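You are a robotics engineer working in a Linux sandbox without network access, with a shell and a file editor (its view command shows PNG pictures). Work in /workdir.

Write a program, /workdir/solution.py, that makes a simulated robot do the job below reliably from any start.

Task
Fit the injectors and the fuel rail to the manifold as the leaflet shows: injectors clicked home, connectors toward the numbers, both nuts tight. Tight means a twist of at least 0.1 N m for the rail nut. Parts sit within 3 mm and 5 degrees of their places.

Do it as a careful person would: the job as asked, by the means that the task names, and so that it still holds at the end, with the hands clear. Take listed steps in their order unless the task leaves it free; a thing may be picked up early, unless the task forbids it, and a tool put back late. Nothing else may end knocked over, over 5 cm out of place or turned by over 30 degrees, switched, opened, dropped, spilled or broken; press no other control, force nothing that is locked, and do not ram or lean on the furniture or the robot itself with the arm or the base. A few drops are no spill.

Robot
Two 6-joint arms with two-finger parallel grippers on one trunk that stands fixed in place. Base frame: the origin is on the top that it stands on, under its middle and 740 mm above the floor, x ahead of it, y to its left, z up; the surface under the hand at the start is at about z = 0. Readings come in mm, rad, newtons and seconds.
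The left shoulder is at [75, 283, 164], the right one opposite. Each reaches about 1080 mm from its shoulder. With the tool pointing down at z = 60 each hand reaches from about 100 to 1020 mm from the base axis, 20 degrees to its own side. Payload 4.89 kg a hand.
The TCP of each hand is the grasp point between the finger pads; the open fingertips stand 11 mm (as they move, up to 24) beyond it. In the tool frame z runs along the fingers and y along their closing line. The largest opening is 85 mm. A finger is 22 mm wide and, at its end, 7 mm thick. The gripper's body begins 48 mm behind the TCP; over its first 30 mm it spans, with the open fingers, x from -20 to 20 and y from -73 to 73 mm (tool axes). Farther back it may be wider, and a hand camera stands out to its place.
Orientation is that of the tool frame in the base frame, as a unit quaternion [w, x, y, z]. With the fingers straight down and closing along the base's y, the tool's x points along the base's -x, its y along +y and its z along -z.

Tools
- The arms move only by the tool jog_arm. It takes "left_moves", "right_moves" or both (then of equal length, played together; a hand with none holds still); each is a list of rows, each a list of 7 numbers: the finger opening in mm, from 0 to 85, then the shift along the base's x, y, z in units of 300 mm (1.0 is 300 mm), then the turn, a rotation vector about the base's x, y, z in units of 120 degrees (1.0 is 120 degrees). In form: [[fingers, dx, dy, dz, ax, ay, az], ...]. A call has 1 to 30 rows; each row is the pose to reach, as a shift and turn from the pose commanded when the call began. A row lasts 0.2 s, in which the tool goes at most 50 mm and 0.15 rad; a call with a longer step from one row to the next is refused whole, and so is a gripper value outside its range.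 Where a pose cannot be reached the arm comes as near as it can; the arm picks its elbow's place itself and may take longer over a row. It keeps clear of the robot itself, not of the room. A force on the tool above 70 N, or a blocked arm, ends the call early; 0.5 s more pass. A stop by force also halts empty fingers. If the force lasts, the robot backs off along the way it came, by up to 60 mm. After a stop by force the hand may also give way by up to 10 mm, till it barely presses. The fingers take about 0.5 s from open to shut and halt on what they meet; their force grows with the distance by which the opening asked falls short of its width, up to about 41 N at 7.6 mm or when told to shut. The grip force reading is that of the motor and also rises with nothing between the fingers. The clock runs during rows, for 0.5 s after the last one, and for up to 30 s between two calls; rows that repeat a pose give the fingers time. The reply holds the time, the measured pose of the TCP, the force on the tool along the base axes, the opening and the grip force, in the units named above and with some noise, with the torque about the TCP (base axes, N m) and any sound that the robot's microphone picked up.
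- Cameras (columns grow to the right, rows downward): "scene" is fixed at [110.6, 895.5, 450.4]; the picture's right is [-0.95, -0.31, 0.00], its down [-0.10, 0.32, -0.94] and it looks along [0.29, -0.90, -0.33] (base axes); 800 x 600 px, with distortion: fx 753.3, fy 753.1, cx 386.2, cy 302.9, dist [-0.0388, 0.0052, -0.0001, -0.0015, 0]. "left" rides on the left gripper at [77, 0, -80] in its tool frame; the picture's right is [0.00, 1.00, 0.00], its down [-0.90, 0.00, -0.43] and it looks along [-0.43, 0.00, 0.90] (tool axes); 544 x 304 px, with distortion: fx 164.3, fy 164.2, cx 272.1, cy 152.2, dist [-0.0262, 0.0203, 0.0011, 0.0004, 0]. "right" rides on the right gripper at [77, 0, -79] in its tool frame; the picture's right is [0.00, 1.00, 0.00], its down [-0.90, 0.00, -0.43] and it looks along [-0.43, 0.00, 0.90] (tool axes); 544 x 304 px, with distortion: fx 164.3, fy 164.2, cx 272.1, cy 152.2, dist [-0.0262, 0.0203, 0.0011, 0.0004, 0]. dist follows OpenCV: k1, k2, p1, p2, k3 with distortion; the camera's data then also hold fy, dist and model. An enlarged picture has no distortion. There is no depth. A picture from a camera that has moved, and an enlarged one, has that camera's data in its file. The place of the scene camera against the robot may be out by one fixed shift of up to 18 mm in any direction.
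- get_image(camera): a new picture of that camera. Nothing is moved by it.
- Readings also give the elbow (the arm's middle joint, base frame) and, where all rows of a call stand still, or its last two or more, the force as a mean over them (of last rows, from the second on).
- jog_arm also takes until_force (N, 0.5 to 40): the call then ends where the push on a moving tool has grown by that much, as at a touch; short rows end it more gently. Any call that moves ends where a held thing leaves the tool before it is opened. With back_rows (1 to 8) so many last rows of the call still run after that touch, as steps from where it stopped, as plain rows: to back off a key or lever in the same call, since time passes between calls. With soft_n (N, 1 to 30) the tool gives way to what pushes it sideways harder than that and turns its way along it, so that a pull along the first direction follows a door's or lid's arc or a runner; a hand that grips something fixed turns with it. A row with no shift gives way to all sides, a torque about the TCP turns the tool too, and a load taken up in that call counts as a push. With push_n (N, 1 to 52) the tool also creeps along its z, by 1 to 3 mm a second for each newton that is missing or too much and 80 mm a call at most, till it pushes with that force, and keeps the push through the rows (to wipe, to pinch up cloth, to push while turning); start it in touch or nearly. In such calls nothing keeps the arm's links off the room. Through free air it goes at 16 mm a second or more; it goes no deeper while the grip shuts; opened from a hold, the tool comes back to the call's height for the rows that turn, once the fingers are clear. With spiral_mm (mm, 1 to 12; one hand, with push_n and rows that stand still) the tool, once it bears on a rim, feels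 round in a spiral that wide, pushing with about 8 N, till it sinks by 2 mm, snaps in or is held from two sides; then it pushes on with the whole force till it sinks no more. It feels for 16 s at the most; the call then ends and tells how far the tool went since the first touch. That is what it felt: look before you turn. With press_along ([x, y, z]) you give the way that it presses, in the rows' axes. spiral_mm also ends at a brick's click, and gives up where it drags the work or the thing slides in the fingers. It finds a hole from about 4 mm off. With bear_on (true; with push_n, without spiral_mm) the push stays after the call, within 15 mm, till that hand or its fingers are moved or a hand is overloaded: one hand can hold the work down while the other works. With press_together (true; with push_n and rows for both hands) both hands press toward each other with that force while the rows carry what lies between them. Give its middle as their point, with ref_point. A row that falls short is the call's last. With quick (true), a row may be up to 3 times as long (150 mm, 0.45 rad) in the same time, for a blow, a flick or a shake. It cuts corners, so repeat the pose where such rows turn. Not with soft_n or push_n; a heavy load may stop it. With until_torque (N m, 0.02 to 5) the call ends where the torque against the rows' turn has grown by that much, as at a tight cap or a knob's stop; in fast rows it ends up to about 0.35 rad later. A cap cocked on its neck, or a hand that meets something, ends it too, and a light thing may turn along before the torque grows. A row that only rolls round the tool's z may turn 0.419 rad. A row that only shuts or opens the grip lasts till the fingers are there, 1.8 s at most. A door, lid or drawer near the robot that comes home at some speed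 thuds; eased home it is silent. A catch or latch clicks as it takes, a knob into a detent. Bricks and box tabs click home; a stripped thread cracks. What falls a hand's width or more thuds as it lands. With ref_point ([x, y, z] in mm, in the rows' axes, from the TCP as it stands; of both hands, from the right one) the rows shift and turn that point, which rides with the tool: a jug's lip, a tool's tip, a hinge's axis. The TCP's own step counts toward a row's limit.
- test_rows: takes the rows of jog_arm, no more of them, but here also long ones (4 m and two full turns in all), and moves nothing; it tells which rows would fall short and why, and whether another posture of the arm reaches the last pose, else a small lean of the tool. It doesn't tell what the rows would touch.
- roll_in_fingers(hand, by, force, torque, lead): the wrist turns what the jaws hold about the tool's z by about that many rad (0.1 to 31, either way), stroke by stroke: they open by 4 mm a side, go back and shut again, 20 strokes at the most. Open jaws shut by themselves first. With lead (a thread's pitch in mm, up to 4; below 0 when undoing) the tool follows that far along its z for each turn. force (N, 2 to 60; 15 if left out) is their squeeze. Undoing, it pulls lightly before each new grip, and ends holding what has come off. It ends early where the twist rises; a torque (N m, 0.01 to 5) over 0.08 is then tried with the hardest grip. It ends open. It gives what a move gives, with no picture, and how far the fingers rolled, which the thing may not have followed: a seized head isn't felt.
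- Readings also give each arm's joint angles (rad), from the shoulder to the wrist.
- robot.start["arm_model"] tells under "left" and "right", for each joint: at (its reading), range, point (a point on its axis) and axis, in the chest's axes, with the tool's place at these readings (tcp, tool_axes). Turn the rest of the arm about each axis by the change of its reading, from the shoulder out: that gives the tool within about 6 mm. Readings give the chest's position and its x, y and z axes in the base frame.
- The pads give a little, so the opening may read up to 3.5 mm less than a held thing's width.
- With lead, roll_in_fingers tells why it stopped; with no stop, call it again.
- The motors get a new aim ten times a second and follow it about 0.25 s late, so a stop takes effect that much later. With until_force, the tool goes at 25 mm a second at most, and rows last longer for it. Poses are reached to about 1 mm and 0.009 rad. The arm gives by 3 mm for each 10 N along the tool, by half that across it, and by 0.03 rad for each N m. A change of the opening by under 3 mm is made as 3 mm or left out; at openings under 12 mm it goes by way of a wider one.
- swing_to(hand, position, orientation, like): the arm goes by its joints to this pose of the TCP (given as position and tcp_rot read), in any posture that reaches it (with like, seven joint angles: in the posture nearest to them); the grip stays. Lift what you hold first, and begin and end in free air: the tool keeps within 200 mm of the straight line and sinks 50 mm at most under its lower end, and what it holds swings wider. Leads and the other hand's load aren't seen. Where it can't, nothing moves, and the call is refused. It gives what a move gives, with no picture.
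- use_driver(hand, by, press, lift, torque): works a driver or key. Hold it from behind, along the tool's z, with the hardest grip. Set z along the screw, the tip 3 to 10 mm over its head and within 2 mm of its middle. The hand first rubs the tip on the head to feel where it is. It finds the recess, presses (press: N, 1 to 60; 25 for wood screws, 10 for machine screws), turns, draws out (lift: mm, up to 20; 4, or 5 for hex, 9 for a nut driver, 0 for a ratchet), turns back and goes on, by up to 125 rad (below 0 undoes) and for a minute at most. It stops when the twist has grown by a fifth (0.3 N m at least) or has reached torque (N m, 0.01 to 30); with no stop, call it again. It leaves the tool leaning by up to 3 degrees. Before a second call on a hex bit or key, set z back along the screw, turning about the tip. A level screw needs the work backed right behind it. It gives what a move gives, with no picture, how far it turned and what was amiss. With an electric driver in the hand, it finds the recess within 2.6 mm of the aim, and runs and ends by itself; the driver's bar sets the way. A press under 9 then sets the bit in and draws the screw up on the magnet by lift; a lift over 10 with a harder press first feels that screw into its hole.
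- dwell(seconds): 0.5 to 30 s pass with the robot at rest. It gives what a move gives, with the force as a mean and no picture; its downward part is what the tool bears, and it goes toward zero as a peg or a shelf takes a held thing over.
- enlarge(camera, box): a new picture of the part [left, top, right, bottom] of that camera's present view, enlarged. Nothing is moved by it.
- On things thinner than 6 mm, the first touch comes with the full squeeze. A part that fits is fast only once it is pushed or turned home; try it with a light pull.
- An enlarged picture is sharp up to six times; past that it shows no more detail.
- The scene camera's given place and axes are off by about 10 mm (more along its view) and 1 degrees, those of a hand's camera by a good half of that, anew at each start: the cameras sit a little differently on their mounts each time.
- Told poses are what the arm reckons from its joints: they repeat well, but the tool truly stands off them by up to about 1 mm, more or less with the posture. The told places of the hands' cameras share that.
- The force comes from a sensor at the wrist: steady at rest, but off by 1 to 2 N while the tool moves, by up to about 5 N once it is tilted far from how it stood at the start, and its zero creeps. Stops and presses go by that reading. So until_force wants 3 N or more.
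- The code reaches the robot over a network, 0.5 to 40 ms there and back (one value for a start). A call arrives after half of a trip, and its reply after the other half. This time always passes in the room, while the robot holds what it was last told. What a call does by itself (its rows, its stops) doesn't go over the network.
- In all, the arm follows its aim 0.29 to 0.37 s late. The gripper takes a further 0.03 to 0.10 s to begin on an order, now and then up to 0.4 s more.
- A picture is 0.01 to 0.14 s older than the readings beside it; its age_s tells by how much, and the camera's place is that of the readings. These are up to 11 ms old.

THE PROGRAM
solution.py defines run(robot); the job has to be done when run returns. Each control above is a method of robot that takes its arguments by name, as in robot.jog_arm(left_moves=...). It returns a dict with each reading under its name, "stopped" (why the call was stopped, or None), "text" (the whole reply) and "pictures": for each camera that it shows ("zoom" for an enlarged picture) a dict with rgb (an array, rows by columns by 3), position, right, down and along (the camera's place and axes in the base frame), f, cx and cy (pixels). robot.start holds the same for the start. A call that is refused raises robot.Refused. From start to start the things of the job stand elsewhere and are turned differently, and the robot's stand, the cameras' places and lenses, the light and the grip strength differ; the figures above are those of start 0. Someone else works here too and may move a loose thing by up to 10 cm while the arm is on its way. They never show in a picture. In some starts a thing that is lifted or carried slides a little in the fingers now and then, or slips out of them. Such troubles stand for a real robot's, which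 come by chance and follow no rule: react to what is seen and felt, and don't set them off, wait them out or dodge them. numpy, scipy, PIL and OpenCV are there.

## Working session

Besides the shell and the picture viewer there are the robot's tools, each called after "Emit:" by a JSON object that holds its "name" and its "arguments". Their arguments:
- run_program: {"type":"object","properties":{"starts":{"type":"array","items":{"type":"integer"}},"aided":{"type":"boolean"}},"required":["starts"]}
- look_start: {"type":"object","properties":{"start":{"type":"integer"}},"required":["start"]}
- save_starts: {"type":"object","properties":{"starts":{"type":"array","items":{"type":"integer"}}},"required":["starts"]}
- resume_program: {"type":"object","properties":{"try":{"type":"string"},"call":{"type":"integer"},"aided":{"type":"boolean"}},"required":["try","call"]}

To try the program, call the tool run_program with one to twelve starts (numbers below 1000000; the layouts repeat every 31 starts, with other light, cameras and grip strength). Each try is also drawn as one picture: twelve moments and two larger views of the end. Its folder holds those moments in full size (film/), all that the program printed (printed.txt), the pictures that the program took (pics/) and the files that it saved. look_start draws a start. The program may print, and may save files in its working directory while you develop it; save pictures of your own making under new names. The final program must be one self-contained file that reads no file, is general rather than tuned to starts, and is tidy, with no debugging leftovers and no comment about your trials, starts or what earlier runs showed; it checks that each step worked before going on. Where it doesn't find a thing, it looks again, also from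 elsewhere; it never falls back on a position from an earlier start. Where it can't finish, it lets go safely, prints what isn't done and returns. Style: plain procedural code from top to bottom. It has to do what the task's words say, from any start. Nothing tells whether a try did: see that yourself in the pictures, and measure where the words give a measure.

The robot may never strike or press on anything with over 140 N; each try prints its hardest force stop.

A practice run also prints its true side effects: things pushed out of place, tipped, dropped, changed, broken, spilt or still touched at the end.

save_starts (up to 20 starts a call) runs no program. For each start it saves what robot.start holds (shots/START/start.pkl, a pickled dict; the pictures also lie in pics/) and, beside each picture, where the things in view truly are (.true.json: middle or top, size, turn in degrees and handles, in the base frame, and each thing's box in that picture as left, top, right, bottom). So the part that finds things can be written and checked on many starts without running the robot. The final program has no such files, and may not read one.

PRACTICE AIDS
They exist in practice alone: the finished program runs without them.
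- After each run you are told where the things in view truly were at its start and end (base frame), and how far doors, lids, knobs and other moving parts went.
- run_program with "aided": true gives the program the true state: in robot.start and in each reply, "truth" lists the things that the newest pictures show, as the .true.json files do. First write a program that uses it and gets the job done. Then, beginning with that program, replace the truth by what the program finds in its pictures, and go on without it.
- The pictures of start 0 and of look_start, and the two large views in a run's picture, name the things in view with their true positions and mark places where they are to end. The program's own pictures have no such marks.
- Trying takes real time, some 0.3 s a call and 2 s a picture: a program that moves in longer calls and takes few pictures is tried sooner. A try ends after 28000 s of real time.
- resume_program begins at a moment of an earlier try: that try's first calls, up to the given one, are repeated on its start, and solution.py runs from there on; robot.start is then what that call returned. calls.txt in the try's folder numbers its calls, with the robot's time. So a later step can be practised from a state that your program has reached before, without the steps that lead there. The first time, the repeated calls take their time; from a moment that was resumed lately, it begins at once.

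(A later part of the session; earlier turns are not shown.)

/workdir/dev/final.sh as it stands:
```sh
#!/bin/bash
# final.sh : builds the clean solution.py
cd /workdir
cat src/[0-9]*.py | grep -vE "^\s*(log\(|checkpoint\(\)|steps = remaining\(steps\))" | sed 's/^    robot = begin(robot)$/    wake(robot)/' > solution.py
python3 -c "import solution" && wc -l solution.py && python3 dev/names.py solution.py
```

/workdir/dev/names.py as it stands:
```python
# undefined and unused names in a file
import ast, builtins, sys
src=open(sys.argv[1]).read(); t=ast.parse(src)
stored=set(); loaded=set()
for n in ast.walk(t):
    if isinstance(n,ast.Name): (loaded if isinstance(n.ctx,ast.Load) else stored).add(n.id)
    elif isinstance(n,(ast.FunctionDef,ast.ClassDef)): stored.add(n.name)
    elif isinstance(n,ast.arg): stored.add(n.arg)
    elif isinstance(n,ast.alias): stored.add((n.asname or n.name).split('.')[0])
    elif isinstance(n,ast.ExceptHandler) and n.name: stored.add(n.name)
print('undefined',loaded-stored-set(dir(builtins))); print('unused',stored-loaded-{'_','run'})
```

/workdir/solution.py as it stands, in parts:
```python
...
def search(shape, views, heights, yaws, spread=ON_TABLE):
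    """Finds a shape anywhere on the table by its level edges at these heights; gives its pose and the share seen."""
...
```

Emit:
{"name": "run_program", "arguments": {"starts": [105,106,107,108,109,110,111,112,136,137,138,139], "aided": true}}

```text
start 105: the program ran to its end; ended at 1168 s after 416 calls; force stops 0; side effects: none; picture: runs/052_start105/film.png
truly, at the start (base frame, mm): fuel rail middle [421.0, -344.0, 17.0], turned 150.0 degrees; orange injector middle [288.0, 399.0, 9.0], turned -108.0 degrees; orange injector middle [205.0, 300.0, 9.0], turned 41.0 degrees; orange injector middle [235.0, 110.0, 9.0], turned -18.0 degrees; orange injector middle [452.0, 108.0, 11.0], turned 58.0 degrees; rail nut middle [311.0, -149.0, 7.0], turned -84.0 degrees; rail nut middle [475.0, 48.0, 7.0], turned 150.0 degrees; fuel rail leaflet middle [649.0, 181.0, 133.0], turned -96.0 degrees
truly, at the end (base frame, mm): fuel rail middle [354.0, 19.0, 113.0], turned -90.0 degrees; orange injector middle [328.0, -8.0, 72.0], turned -89.0 degrees; orange injector middle [328.0, 68.0, 72.0], turned -90.0 degrees; orange injector middle [328.0, 144.0, 72.0], turned -91.0 degrees; orange injector middle [328.0, -84.0, 72.0], turned -90.0 degrees; rail nut middle [371.0, -46.0, 137.0], turned -109.0 degrees; rail nut middle [371.0, 106.0, 137.0], turned -169.0 degrees
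the third injector: the part has slipped out of the right hand
the third injector: the injector can't be passed on as it is held
the third injector: the part has slipped out of the right hand
the fourth injector: the injector can't be passed on as it is held
Done.

start 106: the program ran to its end; ended at 907 s after 330 calls; force stops 0; side effects: none; picture: runs/052_start106/film.png
truly, at the start (base frame, mm): fuel rail middle [248.0, -252.0, 17.0], turned -15.0 degrees; orange injector middle [341.0, 577.0, 9.0], turned -78.0 degrees; orange injector middle [471.0, 319.0, 9.0], turned 135.0 degrees; orange injector middle [214.0, 486.0, 9.0], turned -52.0 degrees; orange injector middle [262.0, 191.0, 9.0], turned 20.0 degrees; rail nut middle [210.0, 319.0, 7.0], turned -123.0 degrees; rail nut middle [433.0, -89.0, 7.0], turned 62.0 degrees
truly, at the end (base frame, mm): fuel rail middle [354.0, 119.0, 113.0], turned -90.0 degrees; orange injector middle [328.0, 244.0, 72.0], turned -91.0 degrees; orange injector middle [328.0, 92.0, 72.0], turned -90.0 degrees; orange injector middle [328.0, 168.0, 72.0], turned -91.0 degrees; orange injector middle [328.0, 16.0, 72.0], turned -90.0 degrees; rail nut middle [371.0, 206.0, 137.0], turned -51.0 degrees; rail nut middle [371.0, 54.0, 137.0], turned 131.0 degrees
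Done.

start 107: the program ran to its end; ended at 1036 s after 351 calls; force stops 0; side effects: none; picture: runs/052_start107/film.png
truly, at the start (base frame, mm): fuel rail middle [277.0, -293.0, 17.0], turned -4.0 degrees; orange injector middle [455.0, 224.0, 9.0], turned -39.0 degrees; orange injector middle [154.0, 242.0, 9.0], turned 32.0 degrees; orange injector middle [359.0, 192.0, 17.0], turned 121.0 degrees; orange injector middle [211.0, 404.0, 9.0], turned 8.0 degrees; rail nut middle [407.0, -187.0, 7.0], turned 15.0 degrees; rail nut middle [490.0, -33.0, 7.0], turned 80.0 degrees; fuel rail leaflet middle [621.0, 56.0, 133.0], turned -90.0 degrees
truly, at the end (base frame, mm): fuel rail middle [354.0, 19.0, 113.0], turned -90.0 degrees; orange injector middle [328.0, -84.0, 72.0], turned -90.0 degrees; orange injector middle [328.0, 68.0, 72.0], turned -90.0 degrees; orange injector middle [328.0, 144.0, 72.0], turned -91.0 degrees; orange injector middle [328.0, -8.0, 72.0], turned -90.0 degrees; rail nut middle [371.0, -46.0, 137.0], turned 133.0 degrees; rail nut middle [371.0, 106.0, 137.0], turned 131.0 degrees; fuel rail leaflet middle [621.0, 56.0, 133.0], turned -90.0 degrees
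the first injector: the injector can't be passed on as it is held
Done.

start 108: the program ran to its end; ended at 1031 s after 356 calls; force stops 0; side effects: none; picture: runs/052_start108/film.png
truly, at the start (base frame, mm): fuel rail middle [256.0, -216.0, 17.0], turned -179.0 degrees; orange injector middle [426.0, 251.0, 9.0], turned 102.0 degrees; orange injector middle [392.0, 16.0, 15.0], turned 9.0 degrees; orange injector middle [440.0, 107.0, 9.0], turned -10.0 degrees; orange injector middle [450.0, -4.0, 9.0], turned -42.0 degrees; rail nut middle [128.0, -83.0, 7.0], turned -2.0 degrees; rail nut middle [169.0, -26.0, 7.0], turned -64.0 degrees; fuel rail leaflet middle [590.0, 112.0, 133.0], turned -90.0 degrees
truly, at the end (base frame, mm): fuel rail middle [304.0, 19.0, 113.0], turned -90.0 degrees; orange injector middle [278.0, -84.0, 72.0], turned -90.0 degrees; orange injector middle [278.0, -8.0, 72.0], turned -90.0 degrees; orange injector middle [278.0, 68.0, 72.0], turned -90.0 degrees; orange injector middle [278.0, 144.0, 72.0], turned -90.0 degrees; rail nut middle [321.0, -46.0, 137.0], turned 10.0 degrees; rail nut middle [321.0, 106.0, 137.0], turned -112.0 degrees; fuel rail leaflet middle [590.0, 112.0, 133.0], turned -90.0 degrees
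the first injector: there is no room to grip the loose injector 2
the fourth injector: the injector can't be passed on as it is held
Done.

start 109: the program ran to its end; ended at 1052 s after 348 calls; force stops 0; side effects: none; picture: runs/052_start109/film.png
truly, at the start (base frame, mm): fuel rail middle [430.0, -201.0, 17.0], turned 179.0 degrees; orange injector middle [258.0, 243.0, 9.0], turned 37.0 degrees; orange injector middle [228.0, 56.0, 9.0], turned 28.0 degrees; orange injector middle [202.0, 457.0, 9.0], turned 23.0 degrees; orange injector middle [260.0, 53.0, 9.0], turned 4.0 degrees; rail nut middle [233.0, -130.0, 7.0], turned 57.0 degrees; rail nut middle [351.0, -73.0, 7.0], turned 156.0 degrees; fuel rail leaflet middle [605.0, 235.0, 133.0], turned -101.0 degrees
truly, at the end (base frame, mm): fuel rail middle [354.0, 119.0, 113.0], turned -90.0 degrees; orange injector middle [328.0, 168.0, 72.0], turned -91.0 degrees; orange injector middle [328.0, 16.0, 72.0], turned -90.0 degrees; orange injector middle [328.0, 92.0, 72.0], turned -90.0 degrees; orange injector middle [328.0, 244.0, 72.0], turned -90.0 degrees; rail nut middle [371.0, 54.0, 137.0], turned 132.0 degrees; rail nut middle [371.0, 206.0, 137.0], turned -50.0 degrees; fuel rail leaflet middle [605.0, 235.0, 133.0], turned -101.0 degrees
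the fourth injector: the injector can't be passed on as it is held
Done.

start 110: the program ran to its end; ended at 1085 s after 382 calls; force stops 0; side effects: none; picture: runs/052_start110/film.png
truly, at the start (base frame, mm): fuel rail middle [155.0, -185.0, 17.0], turned 73.0 degrees; orange injector middle [451.0, -12.0, 9.0], turned -155.0 degrees; orange injector middle [146.0, 25.0, 9.0], turned -97.0 degrees; orange injector middle [465.0, 100.0, 9.0], turned -23.0 degrees; orange injector middle [213.0, 47.0, 9.0], turned 179.0 degrees; rail nut middle [350.0, -397.0, 7.0], turned -77.0 degrees; rail nut middle [263.0, -44.0, 7.0], turned -143.0 degrees; fuel rail leaflet middle [650.0, -26.0, 133.0], turned -91.0 degrees
truly, at the end (base frame, mm): fuel rail middle [355.0, -31.0, 113.0], turned -90.0 degrees; orange injector middle [328.0, -134.0, 72.0], turned -90.0 degrees; orange injector middle [328.0, 94.0, 72.0], turned -90.0 degrees; orange injector middle [328.0, 18.0, 72.0], turned -89.0 degrees; orange injector middle [328.0, -58.0, 72.0], turned -90.0 degrees; rail nut middle [371.0, -96.0, 137.0], turned -110.0 degrees; rail nut middle [371.0, 56.0, 137.0], turned -52.0 degrees; fuel rail leaflet middle [650.0, -26.0, 133.0], turned -91.0 degrees
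the fourth injector: the part has slipped out of the right hand
the fourth injector: the part has slipped out of the left hand
Done.

start 111: the program ran to its end; ended at 968 s after 343 calls; force stops 0; side effects: none; picture: runs/052_start111/film.png
truly, at the start (base frame, mm): fuel rail middle [400.0, -325.0, 17.0], turned -129.0 degrees; orange injector middle [348.0, 547.0, 9.0], turned 99.0 degrees; orange injector middle [95.0, 267.0, 9.0], turned -157.0 degrees; orange injector middle [445.0, 385.0, 9.0], turned 122.0 degrees; orange injector middle [114.0, 110.0, 9.0], turned -43.0 degrees; rail nut middle [423.0, 115.0, 7.0], turned -134.0 degrees; rail nut middle [388.0, -98.0, 7.0], turned -162.0 degrees; fuel rail leaflet middle [594.0, 101.0, 133.0], turned -86.0 degrees
truly, at the end (base frame, mm): fuel rail middle [304.0, 69.0, 113.0], turned -90.0 degrees; orange injector middle [278.0, 42.0, 72.0], turned -90.0 degrees; orange injector middle [278.0, 118.0, 72.0], turned -90.0 degrees; orange injector middle [278.0, -34.0, 72.0], turned -91.0 degrees; orange injector middle [278.0, 194.0, 72.0], turned -90.0 degrees; rail nut middle [321.0, 156.0, 137.0], turned -110.0 degrees; fuel rail leaflet middle [594.0, 101.0, 133.0], turned -86.0 degrees
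the second nut: the part has moved
the second nut: the loose nut 6 isn't where it was
Done.

start 112: the program ran to its end; ended at 914 s after 333 calls; force stops 0; side effects: none; picture: runs/052_start112/film.png
truly, at the start (base frame, mm): fuel rail middle [176.0, -103.0, 17.0], turned -72.0 degrees; orange injector middle [456.0, 323.0, 9.0], turned -119.0 degrees; orange injector middle [163.0, 116.0, 9.0], turned 80.0 degrees; orange injector middle [454.0, 229.0, 9.0], turned -101.0 degrees; orange injector middle [153.0, 193.0, 9.0], turned -130.0 degrees; rail nut middle [230.0, 85.0, 7.0], turned -161.0 degrees; rail nut middle [525.0, -188.0, 7.0], turned -118.0 degrees; fuel rail leaflet middle [622.0, 112.0, 133.0], turned -89.0 degrees
truly, at the end (base frame, mm): fuel rail middle [354.0, 19.0, 113.0], turned -90.0 degrees; orange injector middle [328.0, 68.0, 72.0], turned -90.0 degrees; orange injector middle [328.0, -84.0, 72.0], turned -90.0 degrees; orange injector middle [328.0, -8.0, 72.0], turned -91.0 degrees; orange injector middle [328.0, 144.0, 72.0], turned -90.0 degrees; rail nut middle [371.0, 106.0, 137.0], turned -114.0 degrees; rail nut middle [371.0, -46.0, 137.0], turned 9.0 degrees; fuel rail leaflet middle [622.0, 112.0, 133.0], turned -89.0 degrees
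Done.

start 136: the program ran to its end; ended at 1020 s after 348 calls; force stops 0; side effects: none; picture: runs/052_start136/film.png
truly, at the start (base frame, mm): fuel rail middle [421.0, -344.0, 17.0], turned 150.0 degrees; orange injector middle [288.0, 398.0, 9.0], turned -108.0 degrees; orange injector middle [205.0, 300.0, 9.0], turned 41.0 degrees; orange injector middle [235.0, 110.0, 9.0], turned -18.0 degrees; orange injector middle [452.0, 108.0, 11.0], turned 58.0 degrees; rail nut middle [311.0, -149.0, 7.0], turned -84.0 degrees; rail nut middle [475.0, 47.0, 7.0], turned 150.0 degrees; fuel rail leaflet middle [649.0, 181.0, 133.0], turned -96.0 degrees
truly, at the end (base frame, mm): fuel rail middle [354.0, 19.0, 113.0], turned -90.0 degrees; orange injector middle [328.0, -84.0, 72.0], turned -91.0 degrees; orange injector middle [328.0, -8.0, 72.0], turned -90.0 degrees; orange injector middle [328.0, 144.0, 72.0], turned -91.0 degrees; orange injector middle [328.0, 68.0, 72.0], turned -90.0 degrees; rail nut middle [371.0, -46.0, 137.0], turned -111.0 degrees; rail nut middle [371.0, 106.0, 137.0], turned -172.0 degrees
the fourth injector: the injector can't be passed on as it is held
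Done.

start 137: the program ran to its end; ended at 936 s after 329 calls; force stops 0; side effects: none; picture: runs/052_start137/film.png
truly, at the start (base frame, mm): fuel rail middle [248.0, -252.0, 17.0], turned -15.0 degrees; orange injector middle [341.0, 577.0, 9.0], turned -78.0 degrees; orange injector middle [471.0, 319.0, 9.0], turned 135.0 degrees; orange injector middle [214.0, 486.0, 9.0], turned -52.0 degrees; orange injector middle [262.0, 191.0, 9.0], turned 20.0 degrees; rail nut middle [210.0, 319.0, 7.0], turned -123.0 degrees; rail nut middle [433.0, -89.0, 7.0], turned 62.0 degrees
truly, at the end (base frame, mm): fuel rail middle [354.0, 119.0, 113.0], turned -90.0 degrees; orange injector middle [328.0, 244.0, 72.0], turned -91.0 degrees; orange injector middle [328.0, 92.0, 72.0], turned -90.0 degrees; orange injector middle [328.0, 168.0, 72.0], turned -91.0 degrees; orange injector middle [328.0, 16.0, 72.0], turned -90.0 degrees; rail nut middle [371.0, 206.0, 137.0], turned -53.0 degrees; rail nut middle [371.0, 54.0, 137.0], turned 129.0 degrees
Done.

start 138: the program ran to its end; ended at 1285 s after 435 calls; force stops 0; side effects: none; picture: runs/052_start138/film.png
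truly, at the start (base frame, mm): fuel rail middle [277.0, -293.0, 17.0], turned -4.0 degrees; orange injector middle [455.0, 224.0, 9.0], turned -39.0 degrees; orange injector middle [154.0, 242.0, 9.0], turned 32.0 degrees; orange injector middle [359.0, 193.0, 17.0], turned 121.0 degrees; orange injector middle [211.0, 404.0, 9.0], turned 8.0 degrees; rail nut middle [407.0, -187.0, 7.0], turned 15.0 degrees; rail nut middle [490.0, -32.0, 7.0], turned 80.0 degrees; fuel rail leaflet middle [621.0, 56.0, 133.0], turned -90.0 degrees
truly, at the end (base frame, mm): fuel rail middle [354.0, 19.0, 113.0], turned -90.0 degrees; orange injector middle [328.0, -84.0, 72.0], turned -90.0 degrees; orange injector middle [328.0, -8.0, 72.0], turned -90.0 degrees; orange injector middle [328.0, 144.0, 72.0], turned -91.0 degrees; orange injector middle [328.0, 68.0, 72.0], turned -91.0 degrees; rail nut middle [371.0, -46.0, 137.0], turned 9.0 degrees; rail nut middle [371.0, 106.0, 137.0], turned 127.0 degrees; fuel rail leaflet middle [621.0, 56.0, 133.0], turned -90.0 degrees
the first injector: the injector can't be passed on as it is held
the third injector: the part has slipped out of the right hand
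the second nut: the part has moved
the second nut: the loose nut 5 isn't where it was
the second nut: the loose nut 6 isn't where it was
the second nut: the part has slipped out of the right hand
Done.

start 139: the program ran to its end; ended at 1009 s after 339 calls; force stops 0; side effects: none; picture: runs/052_start139/film.png
truly, at the start (base frame, mm): fuel rail middle [256.0, -216.0, 17.0], turned -179.0 degrees; orange injector middle [426.0, 251.0, 9.0], turned 102.0 degrees; orange injector middle [392.0, 16.0, 15.0], turned 9.0 degrees; orange injector middle [440.0, 107.0, 9.0], turned -10.0 degrees; orange injector middle [450.0, -4.0, 9.0], turned -42.0 degrees; rail nut middle [128.0, -83.0, 7.0], turned -2.0 degrees; rail nut middle [169.0, -26.0, 7.0], turned -64.0 degrees; fuel rail leaflet middle [590.0, 112.0, 133.0], turned -90.0 degrees
truly, at the end (base frame, mm): fuel rail middle [304.0, 19.0, 113.0], turned -90.0 degrees; orange injector middle [278.0, -84.0, 72.0], turned -90.0 degrees; orange injector middle [278.0, -8.0, 72.0], turned -90.0 degrees; orange injector middle [278.0, 68.0, 72.0], turned -90.0 degrees; orange injector middle [278.0, 144.0, 72.0], turned -90.0 degrees; rail nut middle [321.0, -46.0, 137.0], turned 11.0 degrees; rail nut middle [321.0, 106.0, 137.0], turned -111.0 degrees; fuel rail leaflet middle [590.0, 112.0, 133.0], turned -90.0 degrees
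the first injector: there is no room to grip the loose injector 3
Done.
```

```bash
cd /workdir && grep "\] last nut" runs/052_start111/log.txt | cut -c1-150; dev/final.sh && cat > dev/lint.py <<'EOF'
import ast,sys,re
src=open('/workdir/solution.py').read(); tree=ast.parse(src)
top={n.name for n in tree.body if isinstance(n,(ast.FunctionDef,ast.ClassDef))}|{t.id for n in tree.body if isinstance(n,ast.Assign) for tt in n.targets for t in ast.walk(tt) if isinstance(t,ast.Name)}
for f in tree.body:
    if not isinstance(f,ast.FunctionDef): continue
    st={n.id for n in ast.walk(f) if isinstance(n,ast.Name) and isinstance(n.ctx,ast.Store)}|{a.arg for n in ast.walk(f) if isinstance(n,ast.arguments) for a in n.args}
    ld={n.id for n in ast.walk(f) if isinstance(n,ast.Name) and isinstance(n.ctx,ast.Load)}
    un=st-ld-{'_'}; sh=st&top
    if un or sh: print(f.name,'unused',un or '','shadows',sh or '')
print('no docstring:',[f.name for f in tree.body if isinstance(f,ast.FunctionDef) and not ast.get_docstring(f) and f.end_lineno-f.lineno>3])
L=src.split('\n'); print('long',sum(len(l)>120 for l in L),max(map(len,L)))
print([i+1 for i,l in enumerate(L) if l.startswith(('def ','class ','# ---')) and (L[i-1]!='' and not L[i-1].startswith('@'))], [i+1 for i,l in enumerate(L) if l.startswith('# ---') and (L[i-2]!='' or L[i-3]=='')])
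print([l.strip() for l in L if re.search(r'\b(start \d|trial|debug|truth|TODO|open\(|pickle)',l)])
EOF
python3 dev/lint.py; grep -n "#" solution.py | grep -v -- "-----" | cut -c1-150
```

```text
[c342 t968 r965] last nut 2 [ 0.08  0.19 -0.04 -0.05  0.05  0.06] 0.94 T-me [-0.2 -0.   0.4] yaw -48.0 tilt 0/0
[c343 t968 r966] last nut 1 [-0.1   0.22  0.08 -0.03 -0.01 -0.01] 0.86 T-me [0.4 0.  0.2] yaw -110.0 tilt 0/0
1955 solution.py
undefined set()
unused set()
cloud unused  shadows {'corners'}
distance_to unused  shadows {'corners'}
outline unused  shadows {'sight'}
seek_edges unused  shadows {'pick'}
route unused  shadows {'attempt', 'meeting'}
travel unused  shadows {'corners'}
rails_between unused  shadows {'roll'}
colour_centre unused  shadows {'meeting'}
grips_at unused  shadows {'roll'}
injector_grips unused  shadows {'roll'}
put_down unused  shadows {'roll'}
measure unused  shadows {'roll'}
clicked unused  shadows {'line'}
prepare unused {'tries'} shadows 
make_room unused {'tries'} shadows 
finish unused {'tries'} shadows 
no docstring: ['gripper_shape', 'park', 'move_to_see', 'find_manifold', 'look_around', 'fit_rail', 'fit_nut', 'run']
long 41 136
[728] [17, 728]
[]
100:# Manifold: the origin is on the table under the middle of the bores, the numbers face along -x.
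115:# Injector: z runs from the nozzle to the inlet, the connector points along x.
124:# Rail: the origin is under the middle of its cups, the tabs point along x.
136:# Nut: the origin is under its flange, two corners lie on x.
143:# Leaflet: the origin is under the middle of its front edge; the board leans back along x.
205:# For each hand, the true camera in the frame of the camera that the robot tells.
214:    # Overexposed orange is a pale yellow.
427:# The left arm is the mirror image of the right one.
436:GIVE = 0.3      # how far the arm gives along the tool, for each newton
438:reading = {}    # the robot's newest readings
439:aims = {}       # the pose that each hand was last told
440:openings = {}   # the opening that each hand was last told
441:world = {}      # name: (shape, pose) of everything that stands or lies on the table
442:held = {}       # hand: (shape, pose in the tool frame)
443:leads = []      # poses near which things may no longer be as they were seen
444:sought = []     # the poses of the parts that a hand has gone for
445:fumbles = []    # the hand and the tool pose of each grip that has failed
499:# The balls of forward() by the part of the arm.
501:# The robot keeps farther off its joints' housings than their size would ask.
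730:lenses = {}     # hand: a whole view of its camera, with the camera's told place in the tool frame
731:manifolds = {}  # hand: the manifold's pose as that arm reckons it
732:# The ray of the hand camera that looks are aimed along passes well clear of the fingers.
1002:        # Its bar looks alike from all sides, so it counts how much else is explained.
1035:        # Brass that glares is nearly white, so a patch that stands by itself may be pale in part.
1242:# The tool in the injector's frame when it holds the body from the inlet's end.
1293:    # On its side it is taken so that the camera will be uppermost when it is stood up.
1511:        # It has to be rolled over its back, as its tabs bar the other way.
1545:        # A rail that falls may push the leaflet aside.
1574:# How far the rail can be off while flat pads hold its sides, and a part while it is in or over its seat.
1793:    # The other hand should look through the gap between the fingers.
1836:        # A nut that has slipped out may have fallen onto its stud.
1854:            # It is tight above its seat, so it has not found its thread.
```

```bash
cd /workdir && cp -r src dev/src_052 && awk 'length>120 {print FILENAME":"FNR": "$0}' src/*.py | sed 's/^src\///'
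```

```text
10_shapes.py:144: LEAFLET, WIDE_LEAFLET = ([piece([(x, y, z) for y in (-half, half) for x, z in ((0, 9), (1, 0), (155, 263), (152, 265))]),
10_shapes.py:178:     corners = np.concatenate([part["points"] for part in shape if part["solid"] and len(part["points"]) < 30] + [points[:1]])
20_vision.py:13:     pale = np.clip((rgb[..., 0] - 215) / 30, 0, 1) * np.clip(((rgb[..., :1] - rgb[..., 1:] - (10, 45)) / (20, 40)).min(2), 0, 1)
20_vision.py:108:         found.append((points[seen], unit(span[edge][seen]), outward[edge][seen], np.full(seen.sum(), part["cue"], "U6")))
20_vision.py:160:         return ((project(views[k], place(frame @ pose(values[:3], values[3:6]), points), camera) - pixels) * normals).sum(1)
20_vision.py:171:                 slopes[-1][:, column] = (misses(change + 1e-4 * (np.arange(len(change)) == column), k, *match) - now) / 1e-4
20_vision.py:199:     return ways.real * map_coordinates(field[..., 0], spots, order=1) + ways.imag * map_coordinates(field[..., 1], spots, order=1)
20_vision.py:214:             score += field[row:row + 2 * span + 1, column:column + 2 * span + 1] @ np.float32([nx * nx - ny * ny, 2 * nx * ny])
30_arms.py:66:     limbs = [(hub - 160 * UP, hub - 160 * UP, 77, 1), (hub - 110 * UP, hub + 15 * UP, 62, 5), (hub, root + 20 * side, 62, 5),
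30_arms.py:67:              (root, elbow, 53, 13), (elbow + 20 * side, elbow - 125 * side, 61, 5), (elbow - 131 * side, wrist1, 43, 13),
30_arms.py:105:     squares = (points ** 2).sum(-1)[:, :, None] + (centres ** 2).sum(-1)[:, None] - 2 * points @ np.swapaxes(centres, 1, 2)
30_arms.py:186:             corner = branch[-1] + (far[0][0] - branch[-1]) * chance.uniform(0, 0.7, 6) + chance.normal(0, 0.1 + attempt / 400, 6)
30_arms.py:293:     tools = np.array([level(240, -160 * MIRROR[hand][1], yaw, 240) @ pose(turn=DOWNWARD) for yaw in np.arange(8) * np.pi / 4])
40_look.py:62:     shaded = np.repeat([hidden(around, middle - direction * distance, spots, 0.0).mean() for direction in directions], len(yaws))
40_look.py:111:         field = edge_field(cv2.remap(view["maps"]["any"], pixels, None, cv2.INTER_LINEAR, borderMode=cv2.BORDER_REPLICATE), 1.0)
40_look.py:159:     return np.array([(x + dx, y + dy, 0.0) for dx in np.linspace(-half_x, half_x, 4) for dy in np.linspace(-half_y, half_y, 5)])
40_look.py:168:                                          (1.55, np.pi, 0.2, 330), (-0.8, np.pi, 0.35, 300), (-1.55, outward + np.pi, 0.3, 330)):
40_look.py:173:         guesses = [slide(MANIFOLD, shifted(manifold, UP * rise), view, 28, turns) for rise in ((0,) if views else (-14, 0, 14))]
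40_look.py:183:                 (place(one["told"] @ mount, points) - corners(MANIFOLD[:1], frame)).ravel() / 4 for one, points in zip(views, seen)])
40_look.py:206:     """The leaflet stands beyond the manifold and faces the robot. While it is known roughly, it counts as much wider."""
45_parts.py:5: ORANGE_AT = [(x, 0, z) for x in (-6, 0, 6) for z in (-1, 6, 13)] + [(x, 0, x / 2.7 + z) for x in (14, 20) for z in (-1.5, 1.5, 4.5)]
45_parts.py:86:             if len(pixels) > 25 * scale ** 2 and radius < (30 if shape is INJECTOR else 21 if shape is RAIL else 16) * scale:
45_parts.py:105:     scores = sum(weight * sample(view, layer, spots[:, None, None] + np.array([place(lying, at) for lying in LYING])).mean(2)
45_parts.py:126:     """The poses of the loose injectors in a view; only the place is right for one that doesn't lie flat on the table."""
45_parts.py:128:     known = [(INJECTOR, frame) for frame in found] + [thing for name, thing in world.items() if name.startswith("injector")]
45_parts.py:139:     others = [thing for name, thing in world.items() if name.startswith(("loose rail", "loose injector", "injector", "nut"))]
45_parts.py:144:         if area > 40 and length > 10 and on_table(view, middle[None])[0] and not shows(view, pixel, others, 3.0, foot[2]):
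45_parts.py:217:         axes = [pose(), pose(turn=(np.pi, 0, 0))] + [level(0, 0, yaw) @ pose(turn=(0, 1.75, 0)) for yaw in np.arange(18) * np.pi / 9]
45_parts.py:220:     scores = sum(sample(view, layer, centre + (np.array(at) - (5, 0, 7)) @ np.swapaxes(turns, 1, 2)).mean(1) for view in views
45_parts.py:221:                  for layer, at in ((view["maps"]["orange"][..., 0], ORANGE_AT), (green_near(view, centre, 4), GREEN_AT)))
45_parts.py:251:             if all(np.linalg.norm(middle_of(frame) - middle_of(world[name][1])) > (17 if shape is NUT else 28) for name in loose(kind)):
50_picking.py:28:                 grips.append((cost + rank + 4 * abs(roll) + 3 * abs(tilt) + (depths[0] - depth) ** 2 / 10, grip, width + more, width))
50_picking.py:48:     grips = [grip for closing in np.array(ring(np.pi / 2, 24)) @ frame[:3, :3] for offset in wide * (0, -5, 5) for grip in
50_picking.py:49:              grips_at(frame, (0, 0, 7) + offset * np.cross(closing, up), 9 + abs(offset) / 3, [closing], leans, 16, (14, 9), (4, 2))]
50_picking.py:60:     """An injector is best held by its sleeve, which leaves the body free for the other hand; at worst by its two ends."""
50_picking.py:67:                     for grip in grips_at(frame, (0, 0, z), cost, (across, -across), leans, width, (13, 6), (7.5, 5.5, 3.5, 2))
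50_picking.py:151:     views = [look(robot, hand, corners(shape, frame), distance, [first] + ring(0.25) + ring(0.5) + ring(0.8), 25, [name])]
50_picking.py:191:         spots = [min(place(frame, [(0, 0, -22.5), (0, 0, 21)]), key=way.dot) + 6 * UP, place(frame, (20, 0, 6)) - 12 * way]
52_fitting.py:44:             guesses = [pads @ pose((0, 0, sink), (0, swing, 0)) @ inverse(pads) @ before for swing in swings for sink in (0, 5)]
52_fitting.py:77:     directions = [slant(-MIRROR[hand][1] * toward, angle) for angle in (1.0, 0.8) for toward in (1.0, 0.7, 1.3, 0.4, 1.7, 2.1, 2.5)]
55_injectors.py:9:                        for spot, toward, angle, spin in itertools.product(spots, (0, -0.5, 0.5), (0.8, 0.5, 1.1), ALL_ROUND)])
55_injectors.py:44:     log('both', reading[taker + '_ft_force'], reading[giver + '_ft_force'], reading[taker + '_opening'], reading[giver + '_opening'])
```

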